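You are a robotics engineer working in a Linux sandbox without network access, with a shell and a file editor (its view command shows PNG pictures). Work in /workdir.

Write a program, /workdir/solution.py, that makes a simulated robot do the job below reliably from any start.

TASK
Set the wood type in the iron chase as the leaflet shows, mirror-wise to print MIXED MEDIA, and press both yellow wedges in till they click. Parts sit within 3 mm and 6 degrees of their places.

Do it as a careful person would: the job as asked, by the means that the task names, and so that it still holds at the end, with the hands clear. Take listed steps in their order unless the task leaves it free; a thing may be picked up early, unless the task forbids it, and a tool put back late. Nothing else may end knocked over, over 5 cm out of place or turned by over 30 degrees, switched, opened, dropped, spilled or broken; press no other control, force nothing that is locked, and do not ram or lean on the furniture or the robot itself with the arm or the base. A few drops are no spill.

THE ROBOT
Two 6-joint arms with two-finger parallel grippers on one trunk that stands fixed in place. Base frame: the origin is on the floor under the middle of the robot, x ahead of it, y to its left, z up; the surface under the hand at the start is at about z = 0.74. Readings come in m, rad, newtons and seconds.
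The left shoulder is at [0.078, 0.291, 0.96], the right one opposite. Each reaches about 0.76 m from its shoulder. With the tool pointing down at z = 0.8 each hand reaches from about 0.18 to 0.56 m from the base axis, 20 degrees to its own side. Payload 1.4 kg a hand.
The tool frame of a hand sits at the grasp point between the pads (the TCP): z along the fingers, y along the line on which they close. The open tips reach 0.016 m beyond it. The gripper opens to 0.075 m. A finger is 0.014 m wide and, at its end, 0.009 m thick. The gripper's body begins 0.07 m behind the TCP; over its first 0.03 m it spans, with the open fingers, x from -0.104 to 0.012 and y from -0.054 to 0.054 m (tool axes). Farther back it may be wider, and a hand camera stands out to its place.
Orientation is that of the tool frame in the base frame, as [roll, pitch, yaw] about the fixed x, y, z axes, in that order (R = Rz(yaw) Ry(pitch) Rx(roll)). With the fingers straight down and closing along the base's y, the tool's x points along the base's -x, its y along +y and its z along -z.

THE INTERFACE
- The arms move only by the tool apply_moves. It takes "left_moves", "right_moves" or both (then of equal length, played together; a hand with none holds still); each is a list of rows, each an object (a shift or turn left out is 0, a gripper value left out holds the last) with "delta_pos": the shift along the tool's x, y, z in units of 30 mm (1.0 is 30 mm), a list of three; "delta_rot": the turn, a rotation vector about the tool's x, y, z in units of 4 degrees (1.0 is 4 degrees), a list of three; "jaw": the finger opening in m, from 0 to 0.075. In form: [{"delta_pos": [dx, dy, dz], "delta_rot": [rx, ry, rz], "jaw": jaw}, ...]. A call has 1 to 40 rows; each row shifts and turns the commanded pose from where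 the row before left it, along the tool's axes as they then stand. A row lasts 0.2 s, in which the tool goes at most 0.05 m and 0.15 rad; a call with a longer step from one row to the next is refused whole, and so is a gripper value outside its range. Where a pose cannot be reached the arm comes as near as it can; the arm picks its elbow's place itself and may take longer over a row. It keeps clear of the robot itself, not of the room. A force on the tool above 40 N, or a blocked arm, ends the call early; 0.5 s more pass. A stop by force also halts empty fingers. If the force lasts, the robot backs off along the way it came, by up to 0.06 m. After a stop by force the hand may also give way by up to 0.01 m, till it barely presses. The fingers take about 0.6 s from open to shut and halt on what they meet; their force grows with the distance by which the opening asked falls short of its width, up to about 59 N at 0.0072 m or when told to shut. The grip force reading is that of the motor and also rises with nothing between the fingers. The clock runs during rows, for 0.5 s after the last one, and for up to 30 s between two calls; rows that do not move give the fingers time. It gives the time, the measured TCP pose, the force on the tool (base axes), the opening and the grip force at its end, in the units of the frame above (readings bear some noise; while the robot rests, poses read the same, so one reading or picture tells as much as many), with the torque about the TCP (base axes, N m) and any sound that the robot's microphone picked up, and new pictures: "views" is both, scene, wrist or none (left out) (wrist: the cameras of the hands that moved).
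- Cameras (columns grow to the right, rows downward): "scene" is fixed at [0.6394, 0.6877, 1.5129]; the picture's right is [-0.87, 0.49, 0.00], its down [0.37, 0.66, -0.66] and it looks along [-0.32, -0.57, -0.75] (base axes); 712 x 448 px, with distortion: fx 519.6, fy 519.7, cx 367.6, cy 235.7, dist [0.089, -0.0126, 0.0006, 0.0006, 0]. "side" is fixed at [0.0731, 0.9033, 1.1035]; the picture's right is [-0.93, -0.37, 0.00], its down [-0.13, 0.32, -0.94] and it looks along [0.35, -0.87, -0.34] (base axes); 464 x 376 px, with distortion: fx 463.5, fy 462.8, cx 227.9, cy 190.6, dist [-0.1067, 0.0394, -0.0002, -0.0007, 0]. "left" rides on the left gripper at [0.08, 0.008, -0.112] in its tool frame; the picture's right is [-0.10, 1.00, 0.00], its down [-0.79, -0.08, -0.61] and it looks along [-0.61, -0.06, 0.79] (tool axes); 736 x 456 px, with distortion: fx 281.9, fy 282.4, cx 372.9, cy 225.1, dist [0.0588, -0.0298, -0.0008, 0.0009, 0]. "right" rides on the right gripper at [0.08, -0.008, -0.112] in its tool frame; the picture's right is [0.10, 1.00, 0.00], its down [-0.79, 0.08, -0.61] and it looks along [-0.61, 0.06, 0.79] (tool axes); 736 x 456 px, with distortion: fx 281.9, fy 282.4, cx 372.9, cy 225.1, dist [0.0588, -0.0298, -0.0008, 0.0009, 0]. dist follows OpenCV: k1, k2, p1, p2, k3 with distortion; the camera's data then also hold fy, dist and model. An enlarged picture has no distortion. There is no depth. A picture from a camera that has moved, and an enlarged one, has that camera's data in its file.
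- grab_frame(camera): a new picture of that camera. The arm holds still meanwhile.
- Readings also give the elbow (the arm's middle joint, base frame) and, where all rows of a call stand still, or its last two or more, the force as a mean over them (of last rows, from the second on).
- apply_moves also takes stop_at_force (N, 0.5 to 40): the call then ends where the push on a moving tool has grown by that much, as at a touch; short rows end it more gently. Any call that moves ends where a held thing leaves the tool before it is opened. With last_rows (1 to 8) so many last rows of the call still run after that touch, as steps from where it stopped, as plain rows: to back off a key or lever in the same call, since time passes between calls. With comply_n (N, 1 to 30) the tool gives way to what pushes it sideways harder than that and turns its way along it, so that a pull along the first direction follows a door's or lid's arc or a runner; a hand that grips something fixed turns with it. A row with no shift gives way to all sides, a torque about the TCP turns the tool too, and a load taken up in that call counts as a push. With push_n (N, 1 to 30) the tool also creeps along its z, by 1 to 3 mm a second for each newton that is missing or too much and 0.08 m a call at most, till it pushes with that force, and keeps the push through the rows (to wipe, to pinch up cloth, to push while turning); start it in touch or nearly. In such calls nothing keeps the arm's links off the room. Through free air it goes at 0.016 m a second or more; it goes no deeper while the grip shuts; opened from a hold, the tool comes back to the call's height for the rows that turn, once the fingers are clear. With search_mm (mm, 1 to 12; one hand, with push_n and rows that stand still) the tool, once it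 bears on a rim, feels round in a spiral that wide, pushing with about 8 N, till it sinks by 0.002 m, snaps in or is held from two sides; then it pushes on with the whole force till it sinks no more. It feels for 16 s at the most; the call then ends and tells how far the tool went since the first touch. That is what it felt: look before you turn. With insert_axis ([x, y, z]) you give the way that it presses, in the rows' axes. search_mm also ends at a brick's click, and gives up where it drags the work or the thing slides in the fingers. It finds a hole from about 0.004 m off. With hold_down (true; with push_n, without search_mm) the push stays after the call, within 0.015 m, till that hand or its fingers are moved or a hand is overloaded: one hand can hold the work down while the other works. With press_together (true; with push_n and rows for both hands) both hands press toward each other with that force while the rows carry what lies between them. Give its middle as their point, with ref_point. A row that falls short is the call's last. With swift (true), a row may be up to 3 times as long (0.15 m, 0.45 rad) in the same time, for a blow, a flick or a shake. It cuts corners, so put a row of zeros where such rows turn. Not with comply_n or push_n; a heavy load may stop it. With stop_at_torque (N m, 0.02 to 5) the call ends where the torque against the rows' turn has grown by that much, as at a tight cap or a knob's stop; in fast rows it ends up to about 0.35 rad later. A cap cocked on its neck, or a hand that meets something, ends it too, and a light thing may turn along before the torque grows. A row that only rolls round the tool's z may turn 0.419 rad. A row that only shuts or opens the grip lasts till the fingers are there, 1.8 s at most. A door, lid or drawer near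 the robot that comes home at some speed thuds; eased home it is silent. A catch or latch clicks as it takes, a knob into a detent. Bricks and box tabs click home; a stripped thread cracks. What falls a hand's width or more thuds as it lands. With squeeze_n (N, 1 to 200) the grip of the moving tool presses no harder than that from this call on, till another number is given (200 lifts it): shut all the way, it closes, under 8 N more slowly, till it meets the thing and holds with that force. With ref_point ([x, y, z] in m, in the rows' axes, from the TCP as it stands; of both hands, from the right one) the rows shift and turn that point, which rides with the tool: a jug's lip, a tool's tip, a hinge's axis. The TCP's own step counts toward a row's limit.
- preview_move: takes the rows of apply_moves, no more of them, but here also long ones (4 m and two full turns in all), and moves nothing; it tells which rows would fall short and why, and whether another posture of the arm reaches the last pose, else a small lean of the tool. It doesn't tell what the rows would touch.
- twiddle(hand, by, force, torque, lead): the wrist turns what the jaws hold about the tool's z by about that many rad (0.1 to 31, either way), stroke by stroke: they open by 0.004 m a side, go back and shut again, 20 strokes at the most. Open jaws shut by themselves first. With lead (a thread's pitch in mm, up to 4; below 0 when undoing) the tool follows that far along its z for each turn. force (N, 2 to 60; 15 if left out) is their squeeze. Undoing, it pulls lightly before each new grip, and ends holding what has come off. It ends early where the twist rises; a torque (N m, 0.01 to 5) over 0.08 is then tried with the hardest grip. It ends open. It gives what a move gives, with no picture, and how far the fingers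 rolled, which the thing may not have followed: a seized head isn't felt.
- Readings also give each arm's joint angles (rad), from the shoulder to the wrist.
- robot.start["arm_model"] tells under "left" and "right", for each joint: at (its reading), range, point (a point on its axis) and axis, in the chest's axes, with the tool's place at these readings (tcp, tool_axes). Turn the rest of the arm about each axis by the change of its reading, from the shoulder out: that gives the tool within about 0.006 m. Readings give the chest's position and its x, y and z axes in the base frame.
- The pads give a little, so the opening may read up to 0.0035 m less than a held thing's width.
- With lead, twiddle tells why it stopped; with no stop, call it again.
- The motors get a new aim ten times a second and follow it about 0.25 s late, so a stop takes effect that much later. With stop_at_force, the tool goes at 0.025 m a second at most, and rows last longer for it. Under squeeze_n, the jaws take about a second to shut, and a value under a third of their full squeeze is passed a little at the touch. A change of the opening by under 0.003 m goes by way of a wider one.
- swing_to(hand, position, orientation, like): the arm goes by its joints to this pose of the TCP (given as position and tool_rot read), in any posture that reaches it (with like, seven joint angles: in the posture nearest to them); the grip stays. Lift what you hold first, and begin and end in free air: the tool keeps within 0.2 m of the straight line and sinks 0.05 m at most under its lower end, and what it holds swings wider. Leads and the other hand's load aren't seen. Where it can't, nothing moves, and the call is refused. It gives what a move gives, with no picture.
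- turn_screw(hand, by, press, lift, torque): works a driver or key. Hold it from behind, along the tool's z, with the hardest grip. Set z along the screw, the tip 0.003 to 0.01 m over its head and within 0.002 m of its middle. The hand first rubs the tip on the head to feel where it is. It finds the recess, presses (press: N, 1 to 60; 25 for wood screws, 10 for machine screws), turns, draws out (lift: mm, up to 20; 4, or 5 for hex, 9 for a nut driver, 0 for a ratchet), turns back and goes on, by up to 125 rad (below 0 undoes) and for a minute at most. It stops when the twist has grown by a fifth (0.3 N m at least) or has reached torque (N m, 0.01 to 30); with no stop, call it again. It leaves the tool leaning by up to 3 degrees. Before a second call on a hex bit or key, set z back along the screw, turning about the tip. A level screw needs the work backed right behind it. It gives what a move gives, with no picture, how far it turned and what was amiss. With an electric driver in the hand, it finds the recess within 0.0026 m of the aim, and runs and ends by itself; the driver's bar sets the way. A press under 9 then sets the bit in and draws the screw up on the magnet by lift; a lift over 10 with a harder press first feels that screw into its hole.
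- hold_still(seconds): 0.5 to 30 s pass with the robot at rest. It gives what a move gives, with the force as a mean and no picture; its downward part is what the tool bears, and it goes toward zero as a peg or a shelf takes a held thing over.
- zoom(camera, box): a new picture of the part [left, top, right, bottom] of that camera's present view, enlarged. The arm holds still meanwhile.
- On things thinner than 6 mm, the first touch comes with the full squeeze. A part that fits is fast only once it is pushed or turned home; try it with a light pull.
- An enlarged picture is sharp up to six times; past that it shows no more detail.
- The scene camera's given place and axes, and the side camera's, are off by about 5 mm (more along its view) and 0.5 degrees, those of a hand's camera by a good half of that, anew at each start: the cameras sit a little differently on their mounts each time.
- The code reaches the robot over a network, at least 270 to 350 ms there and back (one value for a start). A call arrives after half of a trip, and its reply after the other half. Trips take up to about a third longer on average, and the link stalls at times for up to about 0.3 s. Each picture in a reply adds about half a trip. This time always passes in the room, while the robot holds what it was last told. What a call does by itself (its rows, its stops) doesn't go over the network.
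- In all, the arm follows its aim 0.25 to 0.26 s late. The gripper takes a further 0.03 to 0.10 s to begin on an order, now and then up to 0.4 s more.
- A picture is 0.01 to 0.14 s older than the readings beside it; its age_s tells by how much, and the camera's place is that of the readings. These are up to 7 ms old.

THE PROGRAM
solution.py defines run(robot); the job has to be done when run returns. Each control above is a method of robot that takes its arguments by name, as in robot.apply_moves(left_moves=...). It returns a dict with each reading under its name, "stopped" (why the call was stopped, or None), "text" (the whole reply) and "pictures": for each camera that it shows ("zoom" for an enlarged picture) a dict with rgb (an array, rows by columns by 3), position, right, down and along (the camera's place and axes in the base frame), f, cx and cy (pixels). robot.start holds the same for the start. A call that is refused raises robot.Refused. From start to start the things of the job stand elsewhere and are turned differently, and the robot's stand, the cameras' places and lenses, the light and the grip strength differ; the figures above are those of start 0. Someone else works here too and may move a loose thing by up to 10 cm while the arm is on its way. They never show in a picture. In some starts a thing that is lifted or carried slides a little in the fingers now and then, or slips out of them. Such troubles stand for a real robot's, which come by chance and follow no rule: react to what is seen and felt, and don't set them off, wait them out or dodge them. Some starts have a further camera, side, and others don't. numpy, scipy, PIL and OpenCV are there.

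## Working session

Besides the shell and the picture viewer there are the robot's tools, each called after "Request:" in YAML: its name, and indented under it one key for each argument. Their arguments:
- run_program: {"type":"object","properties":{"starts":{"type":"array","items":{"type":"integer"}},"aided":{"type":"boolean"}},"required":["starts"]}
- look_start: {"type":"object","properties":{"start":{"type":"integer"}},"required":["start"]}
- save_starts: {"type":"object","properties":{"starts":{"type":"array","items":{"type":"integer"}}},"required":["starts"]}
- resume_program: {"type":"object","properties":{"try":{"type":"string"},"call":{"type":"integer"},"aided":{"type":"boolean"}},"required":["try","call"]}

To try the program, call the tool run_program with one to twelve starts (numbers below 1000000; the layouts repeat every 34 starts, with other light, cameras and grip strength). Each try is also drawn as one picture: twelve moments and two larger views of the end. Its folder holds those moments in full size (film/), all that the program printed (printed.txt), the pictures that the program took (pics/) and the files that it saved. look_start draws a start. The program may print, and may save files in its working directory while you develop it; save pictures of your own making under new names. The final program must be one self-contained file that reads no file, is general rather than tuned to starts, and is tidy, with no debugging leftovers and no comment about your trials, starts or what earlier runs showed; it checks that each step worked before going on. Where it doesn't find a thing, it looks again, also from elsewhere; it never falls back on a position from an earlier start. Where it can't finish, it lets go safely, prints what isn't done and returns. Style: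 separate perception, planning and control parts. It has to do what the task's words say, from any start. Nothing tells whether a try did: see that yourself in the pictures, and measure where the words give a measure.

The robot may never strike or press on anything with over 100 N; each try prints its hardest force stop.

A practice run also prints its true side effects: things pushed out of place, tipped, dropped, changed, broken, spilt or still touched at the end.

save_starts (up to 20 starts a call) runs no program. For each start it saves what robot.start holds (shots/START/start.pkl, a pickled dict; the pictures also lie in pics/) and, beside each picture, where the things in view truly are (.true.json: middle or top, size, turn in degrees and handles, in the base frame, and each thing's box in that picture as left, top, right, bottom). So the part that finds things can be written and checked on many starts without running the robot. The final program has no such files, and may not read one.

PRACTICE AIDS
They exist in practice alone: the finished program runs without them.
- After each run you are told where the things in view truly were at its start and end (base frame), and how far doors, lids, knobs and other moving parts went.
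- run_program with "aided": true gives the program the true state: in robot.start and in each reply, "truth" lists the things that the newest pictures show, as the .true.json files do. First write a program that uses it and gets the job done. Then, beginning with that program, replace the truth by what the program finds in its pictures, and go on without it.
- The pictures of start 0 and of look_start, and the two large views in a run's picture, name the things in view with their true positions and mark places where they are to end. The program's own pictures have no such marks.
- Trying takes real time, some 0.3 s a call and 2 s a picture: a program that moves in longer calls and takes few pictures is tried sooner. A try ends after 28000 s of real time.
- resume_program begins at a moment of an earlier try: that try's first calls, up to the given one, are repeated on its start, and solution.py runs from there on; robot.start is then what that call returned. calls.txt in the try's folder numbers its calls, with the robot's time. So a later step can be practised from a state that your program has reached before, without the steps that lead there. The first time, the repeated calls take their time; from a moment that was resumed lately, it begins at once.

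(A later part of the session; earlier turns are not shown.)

```bash
cd /workdir; cat src/g_planning.py; cat /tmp/v8.py
```

```text
# ======================================================================================
# Planning: the room around the hand
# ======================================================================================

PLATFORM = (np.eye(4), np.array([-0.3, -0.45, 0.5]), np.array([0.166, 0.45, 0.862]))
PLATFORM_TOP = np.reshape(np.meshgrid(np.linspace(0.05, 0.176, 8), np.linspace(-0.45, 0.45, 46), 0.862), (3, -1)).T
HOVER, CARRY = 42 * MM, 46 * MM
PITCHES, FLATTEST_VIEW = np.arange(-35, 51, 5) * DEG, 37 * DEG


def clearance(tools, points, boxes):
    """For each tool pose, the least distance between points that ride on the tool and the boxes."""
    least = np.full(len(tools), 0.05)
    placed = points @ tools[:, :3, :3].transpose(0, 2, 1) + tools[:, None, :3, 3]
    extent = np.linalg.norm(points, axis=1).max()
    for box in boxes:
        near = box_distance(box, tools[:, :3, 3]) < extent + 0.02
        if near.any():
            least[near] = np.minimum(least[near], box_distance(box, placed[near]).min(1))
    return least


def shortfall(margin, ample):
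    """A cost that is nil with an ample margin, one with none left, and endless below that."""
    return np.where(margin < 0, np.inf, np.maximum(1 - margin / ample, 0) ** 2)


def reach_strain(arm, tools, slack=0.0):
    """What it costs to come this near to the limits of the joints; slack (0 to 1) uses up the reserves."""
    joints, stretch = solve(arm.side, tools)
    readings, reserve = np.abs(joints - arm.offsets), 1 - slack
    return (shortfall(stretch - 4 * MM - reserve * 6 * MM, 25 * MM)
            + shortfall(PITCH_LIMIT - readings[:, 3] - (1 + 2 * reserve) * DEG, 6 * DEG)
            + shortfall(ROLL_LIMIT - readings[:, 5] - (1.5 + 3 * reserve) * DEG, 8 * DEG))


def strain(arm, tools, gap, world, boxes, slack=0.0):
    """The cost of each tool pose, for its reach and for the room around the hand."""
    cost = reach_strain(arm, tools, slack)
    within, points = np.isfinite(cost), hand_points(gap)
    tools, fingers, body = tools[within], points[:-FAR_POINTS], points[-FAR_POINTS:]
    lowest = (tools[:, 2, :3] @ body.T).min(1) + tools[:, 2, 3] - MAT_TOP
    cost[within] += (shortfall(clearance(tools, points, [PLATFORM]) - (1 - 2 * slack) * 4 * MM, 15 * MM)
                     + shortfall(clearance(tools, points, [world.table.stand]) - (1 - slack) * 5 * MM, 25 * MM)
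                     + shortfall(lowest - 10 * MM, 15 * MM)
                     + shortfall(clearance(tools, body, boxes) - (1 - slack) * 3 * MM, 15 * MM)
                     + shortfall(clearance(tools, fingers, boxes) + slack * 2 * MM, 5 * MM))
    return cost


def out_of_sight(tools, points):
    """For each tool pose, whether the robot's platform keeps the hand's camera from seeing around its point."""
    eyes = tools[:, :3, :3] @ CAMERA + tools[:, :3, 3]
    return behind_boxes(points - 0.02 * X + np.zeros_like(eyes), eyes, [(shift(0.01), *PLATFORM[1:])])


def drawn_back(arm, tool, back, height):
    return pose(unit(np.r_[shoulder(arm.side)[:2] - tool[:2, 3], 0]) * back + Z * height) @ tool


def route(arm, start, end, points, world, boxes):
    """Poses that lead to the end so that the points, which ride on the tool, keep clear of everything."""
    def cost(way):
        tools = np.array([tool for a, b in zip([start] + way, way) for tool in between(arm.side, a, b, 0.02)])
        lowest = (tools[:, 2, :3] @ points.T).min(1) + tools[:, 2, 3] - MAT_TOP
        room = np.array([clearance(tools, points, [world.table.stand]) / (30 * MM), (lowest - 20 * MM) / (18 * MM),
                         clearance(tools, points, [PLATFORM]) / (15 * MM), clearance(tools, points, boxes) / (14 * MM)])
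        return (np.maximum(1 - room, 0) ** 4).sum() * 20 + 0.1 * len(tools)

    ways = [[end]]
    for back, height in ((0, 0.03), (0.04, 0.02), (0.08, 0.05), (0, 0.08), (0.15, 0.1)):
        vias = np.array([drawn_back(arm, tool, back, height) for tool in (start, end)])
        vias = list(vias[np.isfinite(reach_strain(arm, vias, 1.0))])
        ways += [[via, end] for via in vias] + [vias + [end]]
    return min(ways, key=cost)


def easiest(arms, options, cost_of):
    """The arm and the option that cost least, or None if none is possible."""
    costs = np.array([cost_of(arm) for arm in arms])
    row, number = np.unravel_index(costs.argmin(), costs.shape)
    return (arms[row], options[number]) if np.isfinite(costs.min()) else None


def plan_poke(world, arms, points, boxes, yaws=(0, 90, 180, 270)):
    """An arm, and its tool's pose over the origin, with which the shut fingertips reach points of the chase."""
    ways = list(itertools.product(np.array(yaws) * DEG, PITCHES))
    options = np.array([upright(0, 0, 0, yaw, pitch) @ pose(-FINGERTIP) for yaw, pitch in ways])
    tools = [world.chase @ pose(point) @ options for point in points]
    drawback = np.array([(pitch / (25 * DEG)) ** 2 for _, pitch in ways])
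    return easiest(arms, options, lambda arm: drawback + reach_strain(arm, raised(tools[0], HOVER), 0.5)
                   + sum(strain(arm, tool, 0, world, boxes, 0.5) for tool in tools))


def viewpoint(world, arms, point, yaw):
    """An arm and a tool pose for a good look at a point of the table, if possible from this direction."""
    ways = np.array(list(itertools.product(np.arange(-80, 81, 20) * DEG, np.arange(0, 31, 10) * DEG, (0.017, 0.06))))
    options = np.array([upright(*point, MAT_TOP, way, pitch) @ shift(back, 0, -0.135) for way, pitch, back in ways])
    drawback = np.abs(ways - (yaw, 0, 0)) @ (1, 1.5, 8) + 4 * out_of_sight(options, np.r_[point, MAT_TOP])
    return easiest(arms, options, lambda arm: drawback + strain(arm, options, WIDEST, world, [], -1.0)
                   - SIDES[arm.side] * point[1])


def lookouts(table, first):
    """Points from whose views the whole table is seen, starting at the first one and going on to the nearest."""
    left = [apply(table.mat, (x, y, 0))[:2] for x in (-0.1, 0.09) for y in (-0.4, -0.2, 0, 0.2, 0.4)]
    points = [np.array(first)]
    while left:
        points.append(left.pop(int(np.argmin([np.linalg.norm(point - points[-1]) for point in left]))))
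    return points


# ======================================================================================
# Planning: grips, and ways into the chase
# ======================================================================================

@dataclass
class Grip:
    """A tool pose in a part's frame, the width it grips, the opening it comes with, its drawback,
    and how far a slant lowers one of the open fingers."""
    tool: np.ndarray
    width: float
    opening: float
    cost: float = 0.0
    dip: float = 0.0

    def squared(self, kind):
        """The grip as it is once the part has turned square to the pads."""
        return Grip(inverse(squared_up(inverse(self.tool), kind)), self.width, self.opening)

    def suits_chase(self):
        """Whether the fingers come from above, on the part's front and back and near its middle."""
        return abs(self.tool[1, 1]) > 0.98 and self.tool[2, 2] < -0.6 and abs(apply(self.tool, FINGERTIP)[0]) < 20 * MM


def grips_on(part, slants=(0,)):
    """Fingertip grips from above on a part as it lies; a slant leans the hand toward one of its fingers."""
    (stance, size), grips = part.stance(), []
    styles = [(0, 8, 4.5), (0, 6, 4.5)] + [(slant * DEG, 6 if slant else 8, 8) for slant in slants]
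    for quarter in range(4):
        length, width = size[:2] if quarter % 2 == 0 else size[1::-1]
        offsets = (0, 14, -14, 40, -40, 70, -70) if length > 0.1 else (0, 4, -4)
        for pitch, offset, (slant, depth, room) in itertools.product(PITCHES, offsets, styles if width < 0.05 else []):
            sunk = (depth - 3 * abs(np.sin(pitch))) * MM + abs(np.sin(slant)) * width / 2
            tool = (stance @ turn(Z, quarter * np.pi / 2) @ shift(offset * MM, 0, size[2] - sunk) @ turn(X, slant)
                    @ upright(0, 0, 0, 0, pitch) @ pose(-FINGERTIP))
            drawback = ((pitch / (32 * DEG)) ** 2 + abs(slant) / (8 * DEG) + abs(offset) / (length / MM) * 2
                        + (16 - room - depth) / 9)
            opening = width + 2 * room * MM
            grips.append(Grip(tool, width, opening, drawback, abs(np.sin(slant)) * opening / 2))
    return grips


def grip_costs(arm, frames, grips, world, boxes, slack=0.0):
    """The cost of taking (or leaving) a part with each grip (rows) at each of the poses (columns).

    The shut fingers must not catch a neighbour along with the part.
    """
    costs = np.zeros((len(grips), len(frames)))
    for width, opening in {(grip.width, grip.opening) for grip in grips}:
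        rows = [number for number, grip in enumerate(grips) if (grip.width, grip.opening) == (width, opening)]
        tools = (frames[None] @ np.array([grips[row].tool for row in rows])[:, None]).reshape(-1, 4, 4)
        cost = strain(arm, tools, opening, world, boxes, slack) + reach_strain(arm, raised(tools, CARRY), slack) / 2
        cost += sum(out_of_sight(raised(tools, height), tools[:, :3, 3] - 0.02 * Z) for height in (16 * MM, HOVER))
        within, fingers = np.isfinite(cost), hand_points(width)[:-FAR_POINTS]
        cost[within] += shortfall(clearance(tools[within], fingers, boxes) - (1 - slack) * MM, 2 * MM)
        costs[rows] = cost.reshape(len(rows), -1)
    return costs


def taking_costs(arm, part, grips, world, slack):
    costs = grip_costs(arm, part.frame[None], grips, world, world.obstacles(part), slack)[:, 0]
    for tool, blame in world.failed_grips[part.kind]:
        costs += [blame * (mismatch(grip.tool, tool) < 20 * MM) for grip in grips]
    return costs + [grip.cost for grip in grips]


def way_in(world, place, lift=0.0):
    """Poses of a part in the chase's frame: above its place, entered, and then feeling its way home.

    The part goes in a little off the corner, with the edge that leads held low where its lane is
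    tight, slides up against wall and neighbour, levels out and settles on the floor.  A wedge
    first closes its row up from above the rim.  All but the last pose lie higher by the lift.
    """
    width, depth, _ = place.kind.size
    level, back = place.frame, -7 - min(world.lag(place) / MM, 8)
    tilted = level @ about((0, depth / 2, 0), turn(X, -10 * DEG))
    if place.kind is BAR:
        level = shift(y=-17 * MM) @ level
        tilted = level @ about((width / 2, 0, 0), turn(Y, 4 * DEG))
        steps = [(-8, 0, 28, tilted), (-8, 0, 3, tilted), (7, 0, 3, tilted), (7, 0, 2, level), (4, 0, -4, level)]
    elif place.kind is WEDGE:
        steps = [(back, -1, 29, level), (back, -1, 15, level), (8, -2, 15, level), (-1, -9, 14, tilted),
                 (-1, -9, 6, tilted), (-1, 5, 5, tilted), (-1, 4, 4, level), (-1, -1, -5, level)]
    elif place.row == "near" or world.holder(BAR_PLACE):
        steps = [(back, -6, 29, tilted), (back, -6, 5, tilted), (back + 1, 5, 5, tilted), (-4, 4, 6, level),
                 (11, -1, 6, level), (11, -2, -4, level)]
    else:
        steps = [(back, -7, 29, level), (back, -7, 4, level), (-2, 3, 4, level), (11, 4, 5, level), (11, 6, -3, level)]
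    return [shift(x * MM, y * MM, z * MM + lift * (z > 0)) @ frame for x, y, z, frame in steps]


def way_to_shunt(world, bar):
    """From where to where, in the chase's frame, fingertips push the bar for one end to stand clear of the chase."""
    into = inverse(world.chase)
    middle = apply(into, bar.middle()) * (1, 1.03, 0) + 6 * MM * Z
    along = unit((into @ bar.frame)[:3, 0] * (1, 1, 0))
    along *= np.sign(along @ (4 * middle + (into @ world.table.mat)[:3, 3] - 0.03 * into[:3, 0]))
    behind = middle - (BAR.size[0] / 2 + 15 * MM) * along
    return [behind, behind + (75 * MM - middle @ along) * along]


def setting_costs(arm, place, flip, grips, world, but, slack=0.0):
    """The cost of setting a part in its place with each grip; flip turns it, if it looks the same so.

    A hand pitched far forward costs extra, since its camera then sees the chase too flatly.
    """
    way = world.chase @ np.array(way_in(world, place)) @ flip
    home = raised(way[-1] if place.kind is BAR else world.chase @ place.frame @ flip, 4 * MM)
    costs = np.full(len(grips), np.inf)
    rows = [number for number, grip in enumerate(grips) if grip.suits_chase()]
    if rows:
        tools = np.array([grips[row].tool for row in rows])
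        costs[rows] = strain(arm, home @ tools, grips[rows[0]].width + 2 * MM, world, world.obstacles(but), slack)
        costs[rows] += 2.5 * (tools[:, 2, 2] > -np.cos(FLATTEST_VIEW))
        for frame in (*way[:-1], raised(way[0], 10 * MM)):
            costs[rows] += reach_strain(arm, frame @ tools, slack) / len(way)
    return costs


def tipped(part, grip):
    """A fallen part's pose over the origin once the hand has turned it so far toward upright that it
    drops into that stance; None if this grip cannot do it.  A block is pitched, the bar is rolled."""
    lying = inverse(part.stance()[0])
    axis, angle = (lying[:3, 0], 47 * DEG) if part.kind is BAR else ((lying @ grip.tool)[:3, 1], 78 * DEG)
    for way in (turn(axis, angle) @ lying, turn(axis, -angle) @ lying):
        if way[2, 2] > lying[2, 2] + 0.5 and (way @ grip.tool)[2, 2] < -0.675:
            points = apply(way, part.kind.points())
            return shift(*-points.mean(0)[:2], -points[:, 2].min()) @ way
    return None


# ======================================================================================
# Planning: the next move of a part
# ======================================================================================

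@dataclass
class Plan:
    """How one arm moves a part: into its place (with a flip), or else to a spot on the mat."""
    cost: float
    part: Part
    arm: Linkage = None
    grip: Grip = None
    flip: np.ndarray = None
    spot: np.ndarray = None


def free_spots(world, part, clear):
    """Level poses on the mat at which a part, in its present stance, would have this much room around it."""
    xs, ys = (np.arange(-half + 0.04, half - 0.035, 0.035) for half in MAT_HALF)
    frames = np.array([world.table.mat @ shift(x, y) @ turn(Z, angle * DEG)
                       for x in xs for y in ys for angle in range(0, 360, 20)])
    edge = np.c_[rectangle(*part.stance()[1][:2]), np.full(4, 10 * MM)]
    edge = np.vstack([edge + share * (np.roll(edge, 1, 0) - edge) for share in np.arange(0, 1, 0.25)])
    corners = edge @ frames[:, :3, :3].transpose(0, 2, 1) + frames[:, None, :3, 3]
    frames = frames[world.table.inset(corners).min(1) > 15 * MM]
    frames = frames[clearance(frames, edge, world.obstacles(part)) > clear]
    return frames[np.linspace(0, len(frames) - 1, min(len(frames), 700)).astype(int)]


def cheapest(grips, costs, count):
    """A few cheap grips that differ from each other in their direction, with their costs."""
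    chosen = []
    for number in np.argsort(costs):
        if np.isfinite(costs[number]) and len(chosen) < count and all(
                mismatch(grip.tool, grips[number].tool) > 13 * MM for grip, _ in chosen):
            chosen.append((grips[number], costs[number]))
    return chosen


def detour(world, part, spots):
    return 0.7 * sum(np.linalg.norm(spots[:, :2, 3] - frame[:2, 3], axis=1) for frame in (part.frame, world.chase))


def plan_setting(world, arms, part, place, slack):
    grips, plans = grips_on(part), []
    for arm in arms:
        taking = taking_costs(arm, part, grips, world, slack)
        for flip in flips_of(part.kind):
            costs = taking + setting_costs(arm, place, flip, grips, world, part, slack)
            plans.append(Plan(costs.min(), part, arm, grips[costs.argmin()], flip=flip))
    return min(plans, key=lambda plan: plan.cost)


def tipping_grips(part):
    return [grip for grip in grips_on(part) if tipped(part, grip) is not None]


def plan_righting(world, arms, part, slack):
    spots, grips, best = free_spots(world, part, 26 * MM), tipping_grips(part), Plan(np.inf, part)
    for arm in arms if grips and len(spots) else []:
        for grip, cost in cheapest(grips, taking_costs(arm, part, grips, world, slack), 2):
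            frames = spots @ tipped(part, grip)
            costs = grip_costs(arm, frames, [grip], world, world.obstacles(part))[0] + detour(world, part, frames)
            if cost + costs.min() < best.cost:
                best = Plan(cost + costs.min(), part, arm, grip, spot=frames[costs.argmin()])
    return best


def later_grips(world, arms, part, place, slack):
    """The (arm, grip, cost) choices by which a part could be righted or set from a handy spot."""
    grips = tipping_grips(part) if part.has_fallen() else grips_on(part)
    drawback, choices = np.array([grip.cost for grip in grips]), []
    for arm, flip in itertools.product(arms, flips_of(part.kind)):
        costs = setting_costs(arm, place, flip, grips, world, part, slack) if place else 0.0
        choices += [(arm, grip, cost) for grip, cost in cheapest(grips, costs + drawback, 5)]
    return choices


def plan_staging(world, arms, part, place, slack):
    """The best way to move a part to a free spot from which one of the arms can go on with it."""
    boxes, best = world.obstacles(part), Plan(np.inf, part)
    spots = free_spots(world, part, (26 - 12 * slack) * MM) @ inverse(part.stance()[0])
    onward = np.full(len(spots), np.inf)
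    for arm, grip, cost in later_grips(world, arms, part, place, slack) if len(spots) else []:
        onward = np.minimum(onward, cost + grip_costs(arm, spots, [grip], world, boxes)[0])
    spots, onward = spots[np.isfinite(onward)], onward[np.isfinite(onward)]
    grips = grips_on(part, (0, 10, -10, 20, -20) if slack else (0,))
    for arm in arms if len(spots) else []:
        for grip, cost in cheapest(grips, taking_costs(arm, part, grips, world, slack), 4):
            leaving = grip_costs(arm, spots, [grip.squared(part.kind)], world, boxes)[0]
            costs = cost + leaving + onward + detour(world, part, spots)
            if costs.min() < best.cost:
                best = Plan(costs.min(), part, arm, grip, spot=spots[costs.argmin()])
    return best


def plan_part(world, arms, part, place, slack):
    """The best next move for a part on its way to a place, or, with no place, merely out of the way."""
    direct = Plan(np.inf, part)
    if part.has_fallen():
        direct, place = plan_righting(world, arms, part, slack), None
    elif place:
        direct = plan_setting(world, arms, part, place, slack)
    if direct.cost < (np.inf if part.has_fallen() else 1.5):
        return direct
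    staged = plan_staging(world, arms, part, place, slack)
    staged.cost += 1.2
    return min(direct, staged, key=lambda plan: plan.cost)


def plan_move(world, arms, place):
    """The next move toward filling a place.

    Fallen parts and parts that lie wrongly in the chase are dealt with first.  If no part of the
    right kind can be gripped, one that crowds it is moved away.
    """
    followers, inside = world.row_part(place, 1), world.inside()
    urgent = followers[-1:] or [part for part in world.loose() if part in inside or part.has_fallen()]
    wanted = [] if followers else world.loose(place.kind)
    crowding = [part for part in world.loose() if part not in wanted and part.crowds(wanted)]
    for parts in (urgent, wanted, crowding):
        for slack in (0.0, 0.5, 1.0):
            plans = [plan_part(world, arms, part, place if part.kind is place.kind else None, slack) for part in parts]
            if any(np.isfinite(plan.cost) for plan in plans):
                return min(plans, key=lambda plan: plan.cost)
    return None


def nearest_spot(world, arm, part, grip):
    """A free spot near a part in the hand at which the arm can leave it, or None."""
    spots = free_spots(world, part, 12 * MM) @ inverse(part.stance()[0])
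    for slack in (0.3, 1.0) if len(spots) else ():
        costs = grip_costs(arm, spots, [grip], world, world.obstacles(part), slack)[0] + 4 * detour(world, part, spots)
        if np.isfinite(costs.min()):
            return spots[costs.argmin()]
    return None
exec(open('/workdir/exp/t0.py').read())
import re
def arms_of(R):
    L=[l for l in open(R.dir+'/log.txt') if 'calibrate ->' in l][1]
    return [Linkage(s,np.array(a.split(),float)*DEG) for s,a in zip(SIDES,re.findall(r'\[([^\]]*)\]',L))]
R=Run('036_start57');A=arms_of(R);cs=list(R.shots);c=cs[-3];W=R.world(c)
c=max(k for k in cs if R.shots[k]["parts"] and R.world(k).loose(STAR));W=R.world(c)
p=W.loose(STAR)[0];print(c,p.frame[:3,3]*1e3,heading(p.frame)/DEG,'in stand',apply(inverse(W.table.stand[0]@turn(Y,LEAFLET_SLOPE)),p.frame[:3,3])*1e3)
arm=A[1];G=grips_on(p,(0,10,-10,20,-20));T=np.array([p.frame@g.tool for g in G])
j,st=solve('right',T);j2,st2=solve('right',raised(T,CARRY))
for i in np.argsort(-st)[:400]:
    pts=hand_points(G[i].opening);cl=clearance(T[i:i+1],pts,[W.table.stand])[0]
    if st[i]>-.005 and abs(G[i].dip)<1e-6 and G[i].opening-G[i].width>.012: print('x',T[i][:3,0],'z',T[i][:3,2],'stretch %.0f %.0f'%(st[i]*1e3,st2[i]*1e3),'pitch/roll',(j[i]-arm.offsets)[[3,5]]/DEG,'stand %.0f'%(cl*1e3),'low %.0f'%(apply(T[i],pts[-FAR_POINTS:])[:,2].min()*1e3-746),'cost',taking_costs(arm,p,[G[i]],W,1.0))
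Image.fromarray(np.vstack([np.clip(R.pic(k).rgb,0,255).astype(np.uint8) for k in cs[-4:-1]])).save('/tmp/v8.png')
```

```bash
cd /workdir; cat src/i_job.py; cat exp/t_plan.py; cat exp/t0.py
```

```text
# ======================================================================================
# Control: the job
# ======================================================================================

SURVEY = ((0.27, 0.40, 0.99, 5), (0.30, 0.10, 0.98, -10), (0.36, 0.22, 0.95, -25), (0.30, 0.0, 0.95, -30))
TILES, WIDE_VIEW = ([20, 0, 400, 236], [336, 0, 716, 236]), [70, 0, 666, 369]
YAWS = (0.0, 60 * DEG, -60 * DEG)
SQUEEZE, LET_GO = 9 * MM, 14 * MM
PATIENCE = 30


def survey_pose(side, number):
    x, y, z, yaw = SURVEY[number]
    return upright(x, SIDES[side] * y, z, SIDES[side] * yaw * DEG)


def view_for(kind):
    return WIDE_VIEW if kind is BAR else CLOSE_UP


@dataclass
class Load:
    """A part in a hand: the width held, the part's pose in the tool's frame, and the tool's pose at taking."""
    arm: Arm
    part: Part
    width: float
    hold: np.ndarray
    origin: np.ndarray

    def tool_for(self, frame):
        return frame @ inverse(self.hold)

    def grip(self):
        return Grip(inverse(self.hold), self.width, self.width + LET_GO)

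    def lift(self):
        """How much higher a deeply gripped part must go in for the fingertips to pass over the rim and the bar."""
        depth = self.part.kind.size[2] - apply(inverse(self.hold), hand_points(0)[:-FAR_POINTS])[:, 2].min()
        return np.clip(depth - 9.5 * MM, 0, 3 * MM) * (self.part.kind is not BAR)

    def points(self):
        """Points of the part in the tool's frame, lowered by as much as it may droop."""
        points = apply(self.hold, self.part.kind.points())
        return points + 0.2 * np.abs(points[:, :1]) * Z


class Typesetter:
    def __init__(self, robot):
        self.arms = [Arm(robot, side) for side in SIDES]
        self.world, self.load, self.clicked = None, None, set()
        self.last_seen, self.sought_in_vain, self.yaws = np.array([0.4, 0.0]), Counter(), itertools.cycle(YAWS)

    # ---- getting about ----

    def make_way_for(self, arm):
        for other in self.arms:
            if other is not arm:
                self.park(other)

    def park(self, arm):
        if arm.miss(survey_pose(arm.side, 0)) > 0.04:
            self.travel(arm, survey_pose(arm.side, 0))

    def travel(self, arm, tool, jaw=None):
        points, load = hand_points(max(arm.gap, jaw or 0)), self.load
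        if load:
            points = np.vstack([points, load.points()])
        boxes = self.world.obstacles(load and load.part)
        for _ in range(3):
            arm.follow(route(arm, arm.tool(), tool, points, self.world, boxes), jaw=jaw)
            self.feel_load()
            if arm.miss(tool) < 15 * MM:
                return
            self.rise(arm, 20 * MM)
        raise Setback("the arm does not get where it should")

    def rise(self, arm, height=HOVER, way=Z):
        arm.follow([pose(height * way) @ arm.tool()], 3 * GENTLE, touching=True)

    # ---- looking ----

    def survey(self):
        """Calibrates both arms on the chase, from afar and then from close by, and takes stock of the table."""
        shots, sightings = [], []
        for arm in self.arms:
            arm.follow([survey_pose(arm.side, 0)])
        for arm in self.arms:
            for number in range(len(SURVEY)):
                if number < 2 or not any(seen.side == arm.side for seen in sightings):
                    arm.follow([survey_pose(arm.side, number)])
                    pictures = [arm.look(box) for box in (None, *TILES)]
                    shots.append((arm, arm.read_joints(), pictures))
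                    sightings += arm.sighting(find_chase(pictures[0], EVERYWHERE))
            arm.follow([survey_pose(arm.side, 0)])
        if not sightings:
            raise Stuck("the chase is nowhere to be seen")
        self.adjust(shots, sightings)
        for arm in self.arms:
            found = plan_poke(self.world, [arm], [25 * MM * Z], [], (0, 180))
            if found:
                with suppress(Setback):
                    self.make_way_for(arm)
                    self.travel(arm, self.world.chase @ shift(z=50 * MM) @ found[1])
                    sightings += 3 * arm.sighting(self.world.fit_chase(arm.look(WIDE_VIEW), radius=20 * MM))
        self.adjust(shots, sightings)
        for _, _, (_, *tiles) in shots:
            for picture in tiles:
                self.world.scan(picture)

    def adjust(self, shots, sightings):
        """Sets the arms' offsets by the sightings, and builds the world anew from the (arm, joints, pictures) shots."""
        offsets, frame = calibrate(sightings)
        for arm, joints, pictures in shots:
            arm.offsets = offsets[arm.side]
            for picture in pictures:
                picture.camera = forward(arm.side, joints + arm.offsets) @ arm.mount
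        self.world = World(Table([pictures[0] for _, _, pictures in shots]), frame)

    def look_at(self, point, yaw=0.0, box=CLOSE_UP):
        """A picture of the table around the point, or None if no arm can take one."""
        found = viewpoint(self.world, self.arms, point, yaw)
        if not found:
            return None
        arm, tool = found
        self.make_way_for(arm)
        self.travel(arm, tool, WIDEST)
        return arm.look(box)

    def examine(self, point, yaw=0.0):
        picture = self.look_at(point[:2], yaw)
        if picture:
            self.world.observe(picture)

    def search(self, needed):
        """Looks over the table for the missing parts.

        While the needed kind is not found, it looks from other sides and takes no loose part as known.
        """
        world = self.world
        for yaw in YAWS:
            for point in lookouts(world.table, self.last_seen):
                picture = world.missing() and self.look_at(point, yaw)
                if picture:
                    world.observe(picture)
                    world.scan_fallen(picture)
            if needed not in world.missing() or world.loose(needed):
                self.sought_in_vain = world.missing()
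                return
            for part in world.loose():
                world.forget(part)
        raise Stuck(f"no {needed.name} is to be seen")

    def find_chase_again(self, arm, picture):
        """Tracks the chase in the picture, or else from higher up."""
        held = self.load and self.load.part
        if not self.world.track_chase(picture, held):
            self.rise(arm, 0.06)
            if not any(self.world.track_chase(arm.look(box), held) for box in (WIDE_VIEW, None)):
                raise Setback("the chase is not where it was")

    def confirm(self, arm, part, afresh=False):
        """Measures a part from close by, if it is in view; afresh, also its neighbours and its kind."""
        world, picture = self.world, arm.look(view_for(part.kind))
        self.last_seen, part.quality = part.middle()[:2], 0.0
        if world.beside_chase(part.middle()) < 0.04:
            world.track_chase(picture)
        if afresh:
            world.review_around(picture, part)
            if not world.recognise(picture, part):
                raise Surprise(f"what seemed a {part.kind.name} is something else")
        if world.share_in_view(picture, part) > IN_VIEW and not world.review(picture, [part]):
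            world.forget(part)
            world.scan(picture)
            raise Surprise(f"the {part.kind.name} is not where it was")

    def proofread(self):
        """Looks over both halves of the chase, and once more at each part that is then in doubt."""
        for x in (0.045, -0.045):
            self.examine(apply(self.world.chase, (x, 0, 0)))
        for part in self.world.inside():
            if not part.quality:
                self.examine(part.middle())

    # ---- holding ----

    def feel_load(self):
        """Notices by the fingers' opening when the part in the hand has been lost."""
        load = self.load
        if load and load.arm.gap < load.width - 5.5 * MM:
            self.last_seen, self.load = load.arm.tool()[:2, 3], None
            self.world.forget(load.part)
            self.rise(load.arm, 25 * MM)
            raise Surprise(f"the {load.part.kind.name} has slipped from the fingers")

    def see_load(self):
        """Measures how the part sits in the fingers, and gives the picture."""
        load = self.load
        picture = load.arm.look(view_for(load.part.kind))
        fit = fit_held(picture, load.part.kind, load.arm.tool(), load.hold, self.world.blockers(load.part))
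        if fit.score > 0.55:
            load.hold = inverse(load.arm.tool()) @ fit.frame
        load.part.frame = load.arm.tool() @ load.hold
        return picture

    def take(self, plan):
        arm, part, grip, expected = plan.arm, plan.part, plan.grip, plan.part.frame
        self.make_way_for(arm)
        self.travel(arm, raised(part.frame @ grip.tool, HOVER), grip.opening)
        self.confirm(arm, part, afresh=True)
        moved = part.kind.apart(part.frame, expected)
        if moved > 18 * MM or np.isinf(taking_costs(arm, part, [grip], self.world, 1.3)[0]):
            raise Surprise(f"the {part.kind.name} lies otherwise than thought")
        try:
            self.close_on(arm, part, grip)
        except Setback:
            arm.set_jaw(grip.opening)
            self.rise(arm)
            part.quality = 0.0
            self.examine(part.middle())
            raise
        hold = squared_up(inverse(arm.tool()) @ part.frame, part.kind)
        self.load, part.place = Load(arm, part, grip.width, hold, arm.tool()), None
        self.rise(arm, CARRY)
        self.feel_load()
        self.see_load()

    def close_on(self, arm, part, grip):
        """Brings the fingers around a part and shuts them; with a slant, the lower one may rest on the mat."""
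        arm.settle(raised(part.frame @ grip.tool, 16 * MM + grip.dip), 4 * MM)
        fit = self.world.measure(arm.look(view_for(part.kind)), part)
        expected, part.frame = part.frame, fit.frame if fit.is_fair() else part.frame
        if part.kind.apart(part.frame, expected) > 10 * MM or (fit.score < 0.4 and fit.share > 0.6):
            raise Surprise(f"the {part.kind.name} lies otherwise than thought")
        tool = part.frame @ grip.tool
        arm.settle(raised(tool, 1.5 * grip.dip), 2 * MM, GENTLE)
        if grip.dip:
            arm.follow([raised(tool, -2 * MM)], GENTLE, touching=True)
        height = arm.tool()[2, 3] - tool[2, 3]
        if arm.miss(raised(tool, height)) > 5 * MM or not -5 * MM < height < 4 * MM + grip.dip:
            raise Setback(f"the fingers do not get around the {part.kind.name}")
        if abs(arm.set_jaw(grip.width - SQUEEZE, pressing=grip.dip > 0) - grip.width + 1.5 * MM) > 3 * MM:
            raise Setback(f"the fingers have missed the {part.kind.name}")

    def let_go(self):
        """Opens the fingers and draws them up along their pads."""
        load, tool = self.load, self.load.arm.tool()
        load.part.frame, load.part.quality, self.load = tool @ load.hold, 0.0, None
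        self.last_seen = load.part.middle()[:2]
        load.arm.set_jaw(load.width + LET_GO)
        self.rise(load.arm, HOVER, unit(Z - tool[2, 1] * tool[:3, 1]))

    def put_down(self, spot):
        load, part = self.load, self.load.part
        self.travel(load.arm, raised(load.tool_for(spot), CARRY))
        self.see_load()
        load.arm.follow([raised(load.tool_for(spot), 12 * MM)], 2 * GENTLE)
        load.arm.follow([raised(load.tool_for(spot), -5 * MM)], GENTLE, touching=True)
        self.feel_load()
        self.let_go()
        stance = part.frame @ part.stance()[0]
        part.frame = raised(levelled(stance), MAT_TOP - stance[2, 3]) @ inverse(part.stance()[0])
        self.confirm(load.arm, part)

    def unload(self):
        """Puts the part in the hand down on a free spot nearby, or else where it came from."""
        load = self.load
        load.part.frame = load.arm.tool() @ load.hold
        spot = nearest_spot(self.world, load.arm, load.part, load.grip())
        self.put_down(load.origin @ load.hold if spot is None else spot)

    def line_up(self, place, flip, planned):
        """Brings the part in the hand over its place, by sight."""
        load, world = self.load, self.world
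        for _ in range(4):
            self.find_chase_again(load.arm, self.see_load())
            if mismatch(load.grip().tool, planned.tool) > 5 * MM and np.isinf(
                    setting_costs(load.arm, place, flip, [load.grip()], world, load.part, 1.3)[0]):
                raise Surprise(f"the {load.part.kind.name} has shifted in the fingers")
            tool = load.tool_for(world.chase @ way_in(world, place, load.lift())[0] @ flip)
            seen_from = load.arm.miss(tool)
            if seen_from > 30 * MM:
                self.travel(load.arm, raised(tool, 12 * MM))
            elif seen_from > 2 * MM:
                load.arm.settle(tool, 2 * MM)
            self.feel_load()
            if seen_from < 20 * MM and load.arm.miss(tool) < 3.5 * MM:
                return
        raise Setback(f"the {load.part.kind.name} cannot be lined up with its place")

    def set_in(self, place, flip, planned):
        """Sets the part in the hand in its place; if it rides up on what it should bear on, once more and lower."""
        load, world, clicks, dive = self.load, self.world, self.load.arm.clicks, 0.0

        def tools():
            return [load.tool_for(world.chase @ frame @ flip) for frame in way_in(world, place, load.lift() - dive)]

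        self.travel(load.arm, raised(tools()[0], 12 * MM))
        for _ in range(2):
            self.line_up(place, flip, planned)
            load.arm.follow(tools()[1:], GENTLE, touching=True)
            self.feel_load()
            world.track_chase(self.see_load(), load.part)
            if place.kind is WEDGE and load.arm.clicks > clicks:
                self.clicked.add(place)
            if place in self.clicked or world.is_seated(load.part, place, 8.5 * MM):
                break
            load.arm.follow([raised(load.arm.tool(), 15 * MM), tools()[0]], 2 * GENTLE, touching=True)
            dive = 3 * MM * (world.offset(load.part, place)[:2, 3].max() > 2 * MM)
        else:
            raise Setback(f"the {load.part.kind.name} does not go in")
        self.let_go()
        load.part.place = place
        self.inspect(load.arm, load.part)

    def inspect(self, arm, part):
        """Checks that a part which has just been handled sits in its place, and the type around it too."""
        place, picture = part.place, arm.look(view_for(part.kind))
        self.find_chase_again(arm, picture)
        part.quality = 0.0
        self.world.review_type(picture)
        if not self.world.holder(place):
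            raise Setback(f"the {part.kind.name} does not sit right")

    # ---- pushing ----

    def poise(self, points, boxes):
        """Brings shut fingertips over the first of some points of the chase; gives the arm and a tool pose for each."""
        found = plan_poke(self.world, self.arms, points, boxes)
        if not found:
            raise Stuck("no hand reaches into the chase")
        arm, way = found
        over = shift(*points[0][:2], 42 * MM) @ way
        self.make_way_for(arm)
        self.travel(arm, raised(self.world.chase @ over, 20 * MM), 0.0)
        if arm.gap > 3 * MM and arm.set_jaw(0.0) > 3 * MM:
            raise Stuck("the fingers do not shut")
        for _ in range(2):
            self.find_chase_again(arm, arm.look(WIDE_VIEW))
            arm.settle(self.world.chase @ over, 2 * MM)
        return arm, [self.world.chase @ pose(point) @ way for point in points]

    def push_bar(self, bar):
        """Pushes the bar up against the far row."""
        lying = inverse(self.world.chase) @ bar.frame
        start = (lying[1, 3] - BAR.size[1] / 2 - BED_HALF[1]) / 2
        points = [np.array([0, y, BED_FLOOR + 5 * MM]) for y in (start, bar.place.frame[1, 3] - 17 * MM)]
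        arm, (down, near) = self.poise(points, self.world.obstacles(bar))
        arm.follow([down, pose(self.world.chase[:3, 1] * 14 * MM) @ near], GENTLE, touching=True)
        arm.follow([down, raised(down, 0.055)], 2 * GENTLE, touching=True)
        arm.set_jaw(WIDEST)
        bar.frame = self.world.chase @ bar.place.frame
        self.inspect(arm, bar)

    def shunt(self, bar):
        """Pushes the bar lengthwise where it lies too near the chase to be gripped."""
        world = self.world
        arm, (down, on) = self.poise(way_to_shunt(world, bar), world.obstacles(bar))
        arm.follow([down, on], GENTLE, touching=True)
        self.rise(arm, 0.055)
        self.last_seen = (bar.middle() + on[:3, 3] - down[:3, 3])[:2]
        world.forget(bar)
        world.failed_grips[BAR].clear()
        self.examine(self.last_seen)

    def press(self, wedge):
        """Presses a wedge down, harder and harder, until it clicks."""
        top = apply(inverse(self.world.chase) @ wedge.frame, WEDGE.size * Z) - 1.5 * MM * X
        arm, (touch,) = self.poise([top], chase_boxes(self.world.chase))
        clicks = arm.clicks
        for depth in (12, 22, 35, 50):
            if arm.clicks == clicks:
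                arm.follow([raised(touch, -depth * MM)], GENTLE, touching=True)
        arm.follow([raised(touch, HOVER)], 3 * GENTLE, touching=True)
        if arm.clicks > clicks:
            self.clicked.add(wedge.place)
        arm.set_jaw(WIDEST)
        self.inspect(arm, wedge)

    # ---- the whole job ----

    def is_done(self, place):
        part = self.world and self.world.holder(place)
        if part and place.kind is BAR:
            beside = sum(other.row == "near" and bool(self.world.holder(other)) for other in PLACES)
            return beside > 2 or self.world.bar_gap(part) < (4 if beside else 2) * MM
        return bool(part) and (place.kind is not WEDGE or place in self.clicked)

    def due(self, places):
        """Those of the places that are not done, but for any in a row that is already locked."""
        locked = [place.row for place in self.clicked]
        return [place for place in places if not self.is_done(place) and place.row not in locked]

    def advance(self, place):
        """One step toward getting a place done."""
        world, part = self.world, self.world.holder(place)
        if part:
            return self.push_bar(part) if place.kind is BAR else self.press(part)
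        world.drop_doubles()
        if world.missing() - self.sought_in_vain or not world.loose(place.kind):
            return self.search(place.kind)
        plan = plan_move(world, self.arms, place)
        if place is BAR_PLACE and (plan is None or world.failed_grips[BAR]) and world.hugs_chase(*world.loose(BAR)):
            return self.shunt(*world.loose(BAR))
        if plan is None:
            for part in world.loose(place.kind):
                world.forget(part)
                self.examine(part.middle(), next(self.yaws))
            raise Setback(f"no grip is found for the {place.kind.name}")
        try:
            self.take(plan)
            if plan.spot is not None:
                return self.put_down(plan.spot)
            self.set_in(place, plan.flip, plan.grip)
        except Setback as setback:
            world.failed_grips[plan.part.kind].append((plan.grip.tool, setback.blame))
            raise
        world.failed_grips[place.kind].clear()

    def complete(self, places):
        """Works at the places, in their order, until a last look finds them all done."""
        most, patience = 0, PATIENCE
        while patience:
            due = self.due(places)
            try:
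                if self.load:
                    self.unload()
                elif due:
                    self.advance(due[0])
                else:
                    self.proofread()
                    if not self.due(places):
                        return
            except Setback as setback:
                print(f"Setback: {setback}.")
            done = sum(map(self.is_done, places))
            most, patience = (done, PATIENCE) if done > most else (most, patience - 1)
        raise Stuck("the work makes no headway")

    def withdraw(self):
        """Empties the hands and takes them away from the work."""
        for _ in range(3):
            with suppress(Setback):
                if self.load:
                    self.unload()
        for arm in self.arms if self.world else []:
            with suppress(Setback):
                self.park(arm)

    def work(self):
        try:
            self.survey()
            self.complete([place for place in PLACES if place.kind is not WEDGE])
            self.complete(PLACES)
        except (Setback, Stuck) as reason:
            print(f"Stopped, since {reason}.")
        self.withdraw()
        undone = [f"{place.kind.name} ({place.row} row)" for place in PLACES if not self.is_done(place)]
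        print(f"Not done: {', '.join(undone)}." if undone else "The type is set and both wedges have clicked.")


def run(robot):
    Typesetter(robot).work()
exec(open('/workdir/exp/t0.py').read())
ARMS=[Linkage(s,np.zeros(6)) for s in SIDES]
def true_world(st):
    TH=true_things(st);C=[f for k,f,_ in TH if k is CHASE][0];pts=np.array([f[:2,3] for k,f,_ in TH])
    T=Table.__new__(Table);T.half=np.array([.158,.39])
    known={0:(.44,.05),3:(.382,0),7:(.49,.10),8:(.39,.10),9:(.39,-.05),14:(.44,0),16:(.49,0)}
    on=[f[:2,3] for k,f,t in TH if t['centre'][2]>.7575]
    c=known.get(st,(max(max(p[0] for p in on)-.14,min(p[0] for p in on)+.14) if st else 0,(pts[:,1].max()+pts[:,1].min())/2))
    T.mat=shift(*c,MAT_TOP);T.stand=(T.mat@shift(.158+.008)@turn(Y,-LEAFLET_SLOPE),np.array([-.02,-.24,-.3]),np.array([.34,.24,0]))
    W=World(T,C);W.parts=[Part(k,f,1) for k,f,_ in TH if k is not CHASE];return W
def gdesc(g):
    z=g.tool[:3,2];x=g.tool[:3,0];return '%+d'%round(np.degrees(np.arcsin(x[2])*-1))+('' if abs(g.tool[1,1])>.9 else 'w')+('/%d'%round(np.degrees(np.arcsin(g.tool[2,1]))) if .05<abs(g.tool[2,1])<.5 else '')+('' if g.opening-g.width>.012 else 'n')
if __name__=='__main__':
  for st in map(int,sys.argv[1:]):
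    W=true_world(st);out=[];t=time.time();n=0
    for place in PLACES:
        for k in range(4):
            p=plan_move(W,ARMS,place)
            if p is None:
                part=[q for q in W.parts if q.kind is place.kind and not q.place][0];out.append(f'NONE({place.kind.name} {part.frame[:2,3]*1e3} {heading(part.frame)/DEG:.0f})');part.place=place;part.frame=W.chase@place.frame;break
            n+=1;out.append(('~' if p.spot is not None else '')+place.kind.name.split()[1][0]+p.arm.side[0]+gdesc(p.grip)+(f'[{p.cost:.1f}]' if p.cost>2.5 else ''))
            if p.spot is None: p.part.place=place;p.part.frame=W.chase@place.frame@p.flip;break
            p.part.frame=p.spot
    print(st,n,'%.0fs'%(time.time()-t),' '.join(out),flush=True)
import glob,pickle,sys,time
sys.path.insert(0,'/workdir');from truth import things,start
for m in sorted(glob.glob('/workdir/src/*.py')): exec(open(m).read())
exec(open('/workdir/exp/mont.py').read())
np.set_printoptions(precision=1,suppress=True,linewidth=200)
U=np.r_[[1e3]*3,[1/DEG]*3]
def kind_of(name):
    for k in SMALL_KINDS+(BAR,CHASE):
        if k.name.lower() in name: return k
def true_frame(t):
    k=kind_of(t['name']);h=k.size[2]+(.002 if 'block' in t['name'] else 0)
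    return shift(*t['centre'])@turn(Z,t['yaw']*DEG)@shift(z=-h/2)
def true_things(st): return [(kind_of(t['name']),true_frame(t),t) for t in things(st) if kind_of(t['name'])]
def draw(pic,items,s=1,im=None):
    if im is None: im=cv2.resize(np.clip(255*(pic.rgb/255)**.8,0,255).astype(np.uint8),None,fx=s,fy=s,interpolation=cv2.INTER_CUBIC)
    for o,f,*c in items:
        for p in visible_edges(pic,o,f).pixel: cv2.circle(im,tuple((((p+.5)*s-.5)*16).astype(int).tolist()),12,c[0] if c else (0,255,0),-1,cv2.LINE_AA,4)
    return im
def mkpic(data,side,joints,gap,mount,offsets):
    p=Picture(data);T=forward(side,joints+offsets);p.camera=T@mount;p.hide([apply(T,h) for h in hand_hulls(gap)]);return p
def load_rec(st,use=(0,1,3,4)):
    R=pickle.load(open(f'/workdir/runs/011_start{st}/rec.pkl','rb'));s=R['start'];off,F=pickle.load(open('/tmp/cal.pkl','rb'))[st]
    M={side:find_mount(s['pictures'][side],side,s[side+'_finger_gap']).frame for side in SIDES}
    P=[[mkpic(d,v['side'],v['joints'],v['gap'],M[v['side']],off[v['side']]) for d in v['pics']] for v in R['views']]
    TH=true_things(st);C=[f for k,f,_ in TH if k is CHASE][0];G=F@inverse(C)
    return P,Table([P[i][0] for i in use]),F,[(k,G@f,t) for k,f,t in TH]
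import json
from PIL import Image
KINDS={k.name:k for k in SMALL_KINDS+(BAR,)}
class Run:
    def __init__(s,name):
        s.dir=glob.glob(f'/workdir/runs/{name}')[0];D=pickle.load(open(s.dir+'/shots.pkl','rb'));s.shots={d['call']:d for d in D['shots']}
        s.table=Table.__new__(Table);s.table.__dict__.update(D['table'] or {})
    def pic(s,call):
        d=s.shots[call];f=sorted([g for g in glob.glob(f'{s.dir}/pics/*.png') if '/000_' not in g],key=lambda g:int(g.split('/')[-1].split('_')[0]))[list(s.shots).index(call)-len(s.shots)];J=json.load(open(f[:-4]+'.json'));J['rgb']=np.array(Image.open(f).convert('RGB'))
        p=Picture(J);p.camera=d['camera'];p.hide([apply(d['tool'],h) for h in hand_hulls(d["gap"])]+[PLATFORM_TOP]);return p
    def world(s,call):
        d=s.shots[call];W=World(s.table,d['chase']);W.parts=[Part(KINDS[n],f,q,None if pl is None else PLACES[pl]) for n,f,q,pl in d['parts']];return W
def draw_fit(pic,outline,frame,blockers=(),im=None):
    if im is None: im=np.clip(255*(pic.rgb/255)**.8,0,255).astype(np.uint8)
    e=visible_edges(pic,outline,frame,blockers)
    if len(e.index)<2: return im
    o,s=find_edges(pic,e,1.2);a=np.minimum(s/.6,1)*np.exp(-.5*(o/.8)**2)
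    for p,v in zip(e.pixel,a): cv2.circle(im,tuple((p*16).astype(int).tolist()),22,(int(255*min(1,2-2*v)),int(255*min(1,2*v)),0),-1,cv2.LINE_AA,4)
    return im
def blockers_at(R,c):
    d=R.shots[c];W=R.world(c);bl=[q.box(-.7*MM) for q in W.parts if q.place]
    if .01<d['gap']<.041:
        prev=[k for k in R.shots if k<c][-1];q=min(W.loose(),key=lambda q:np.linalg.norm(q.middle()-apply(R.shots[prev]['tool'],FINGERTIP)))
        bl.append(q.kind.box(d['tool']@inverse(R.shots[prev]['tool'])@q.frame,-.7*MM))
    return bl
```

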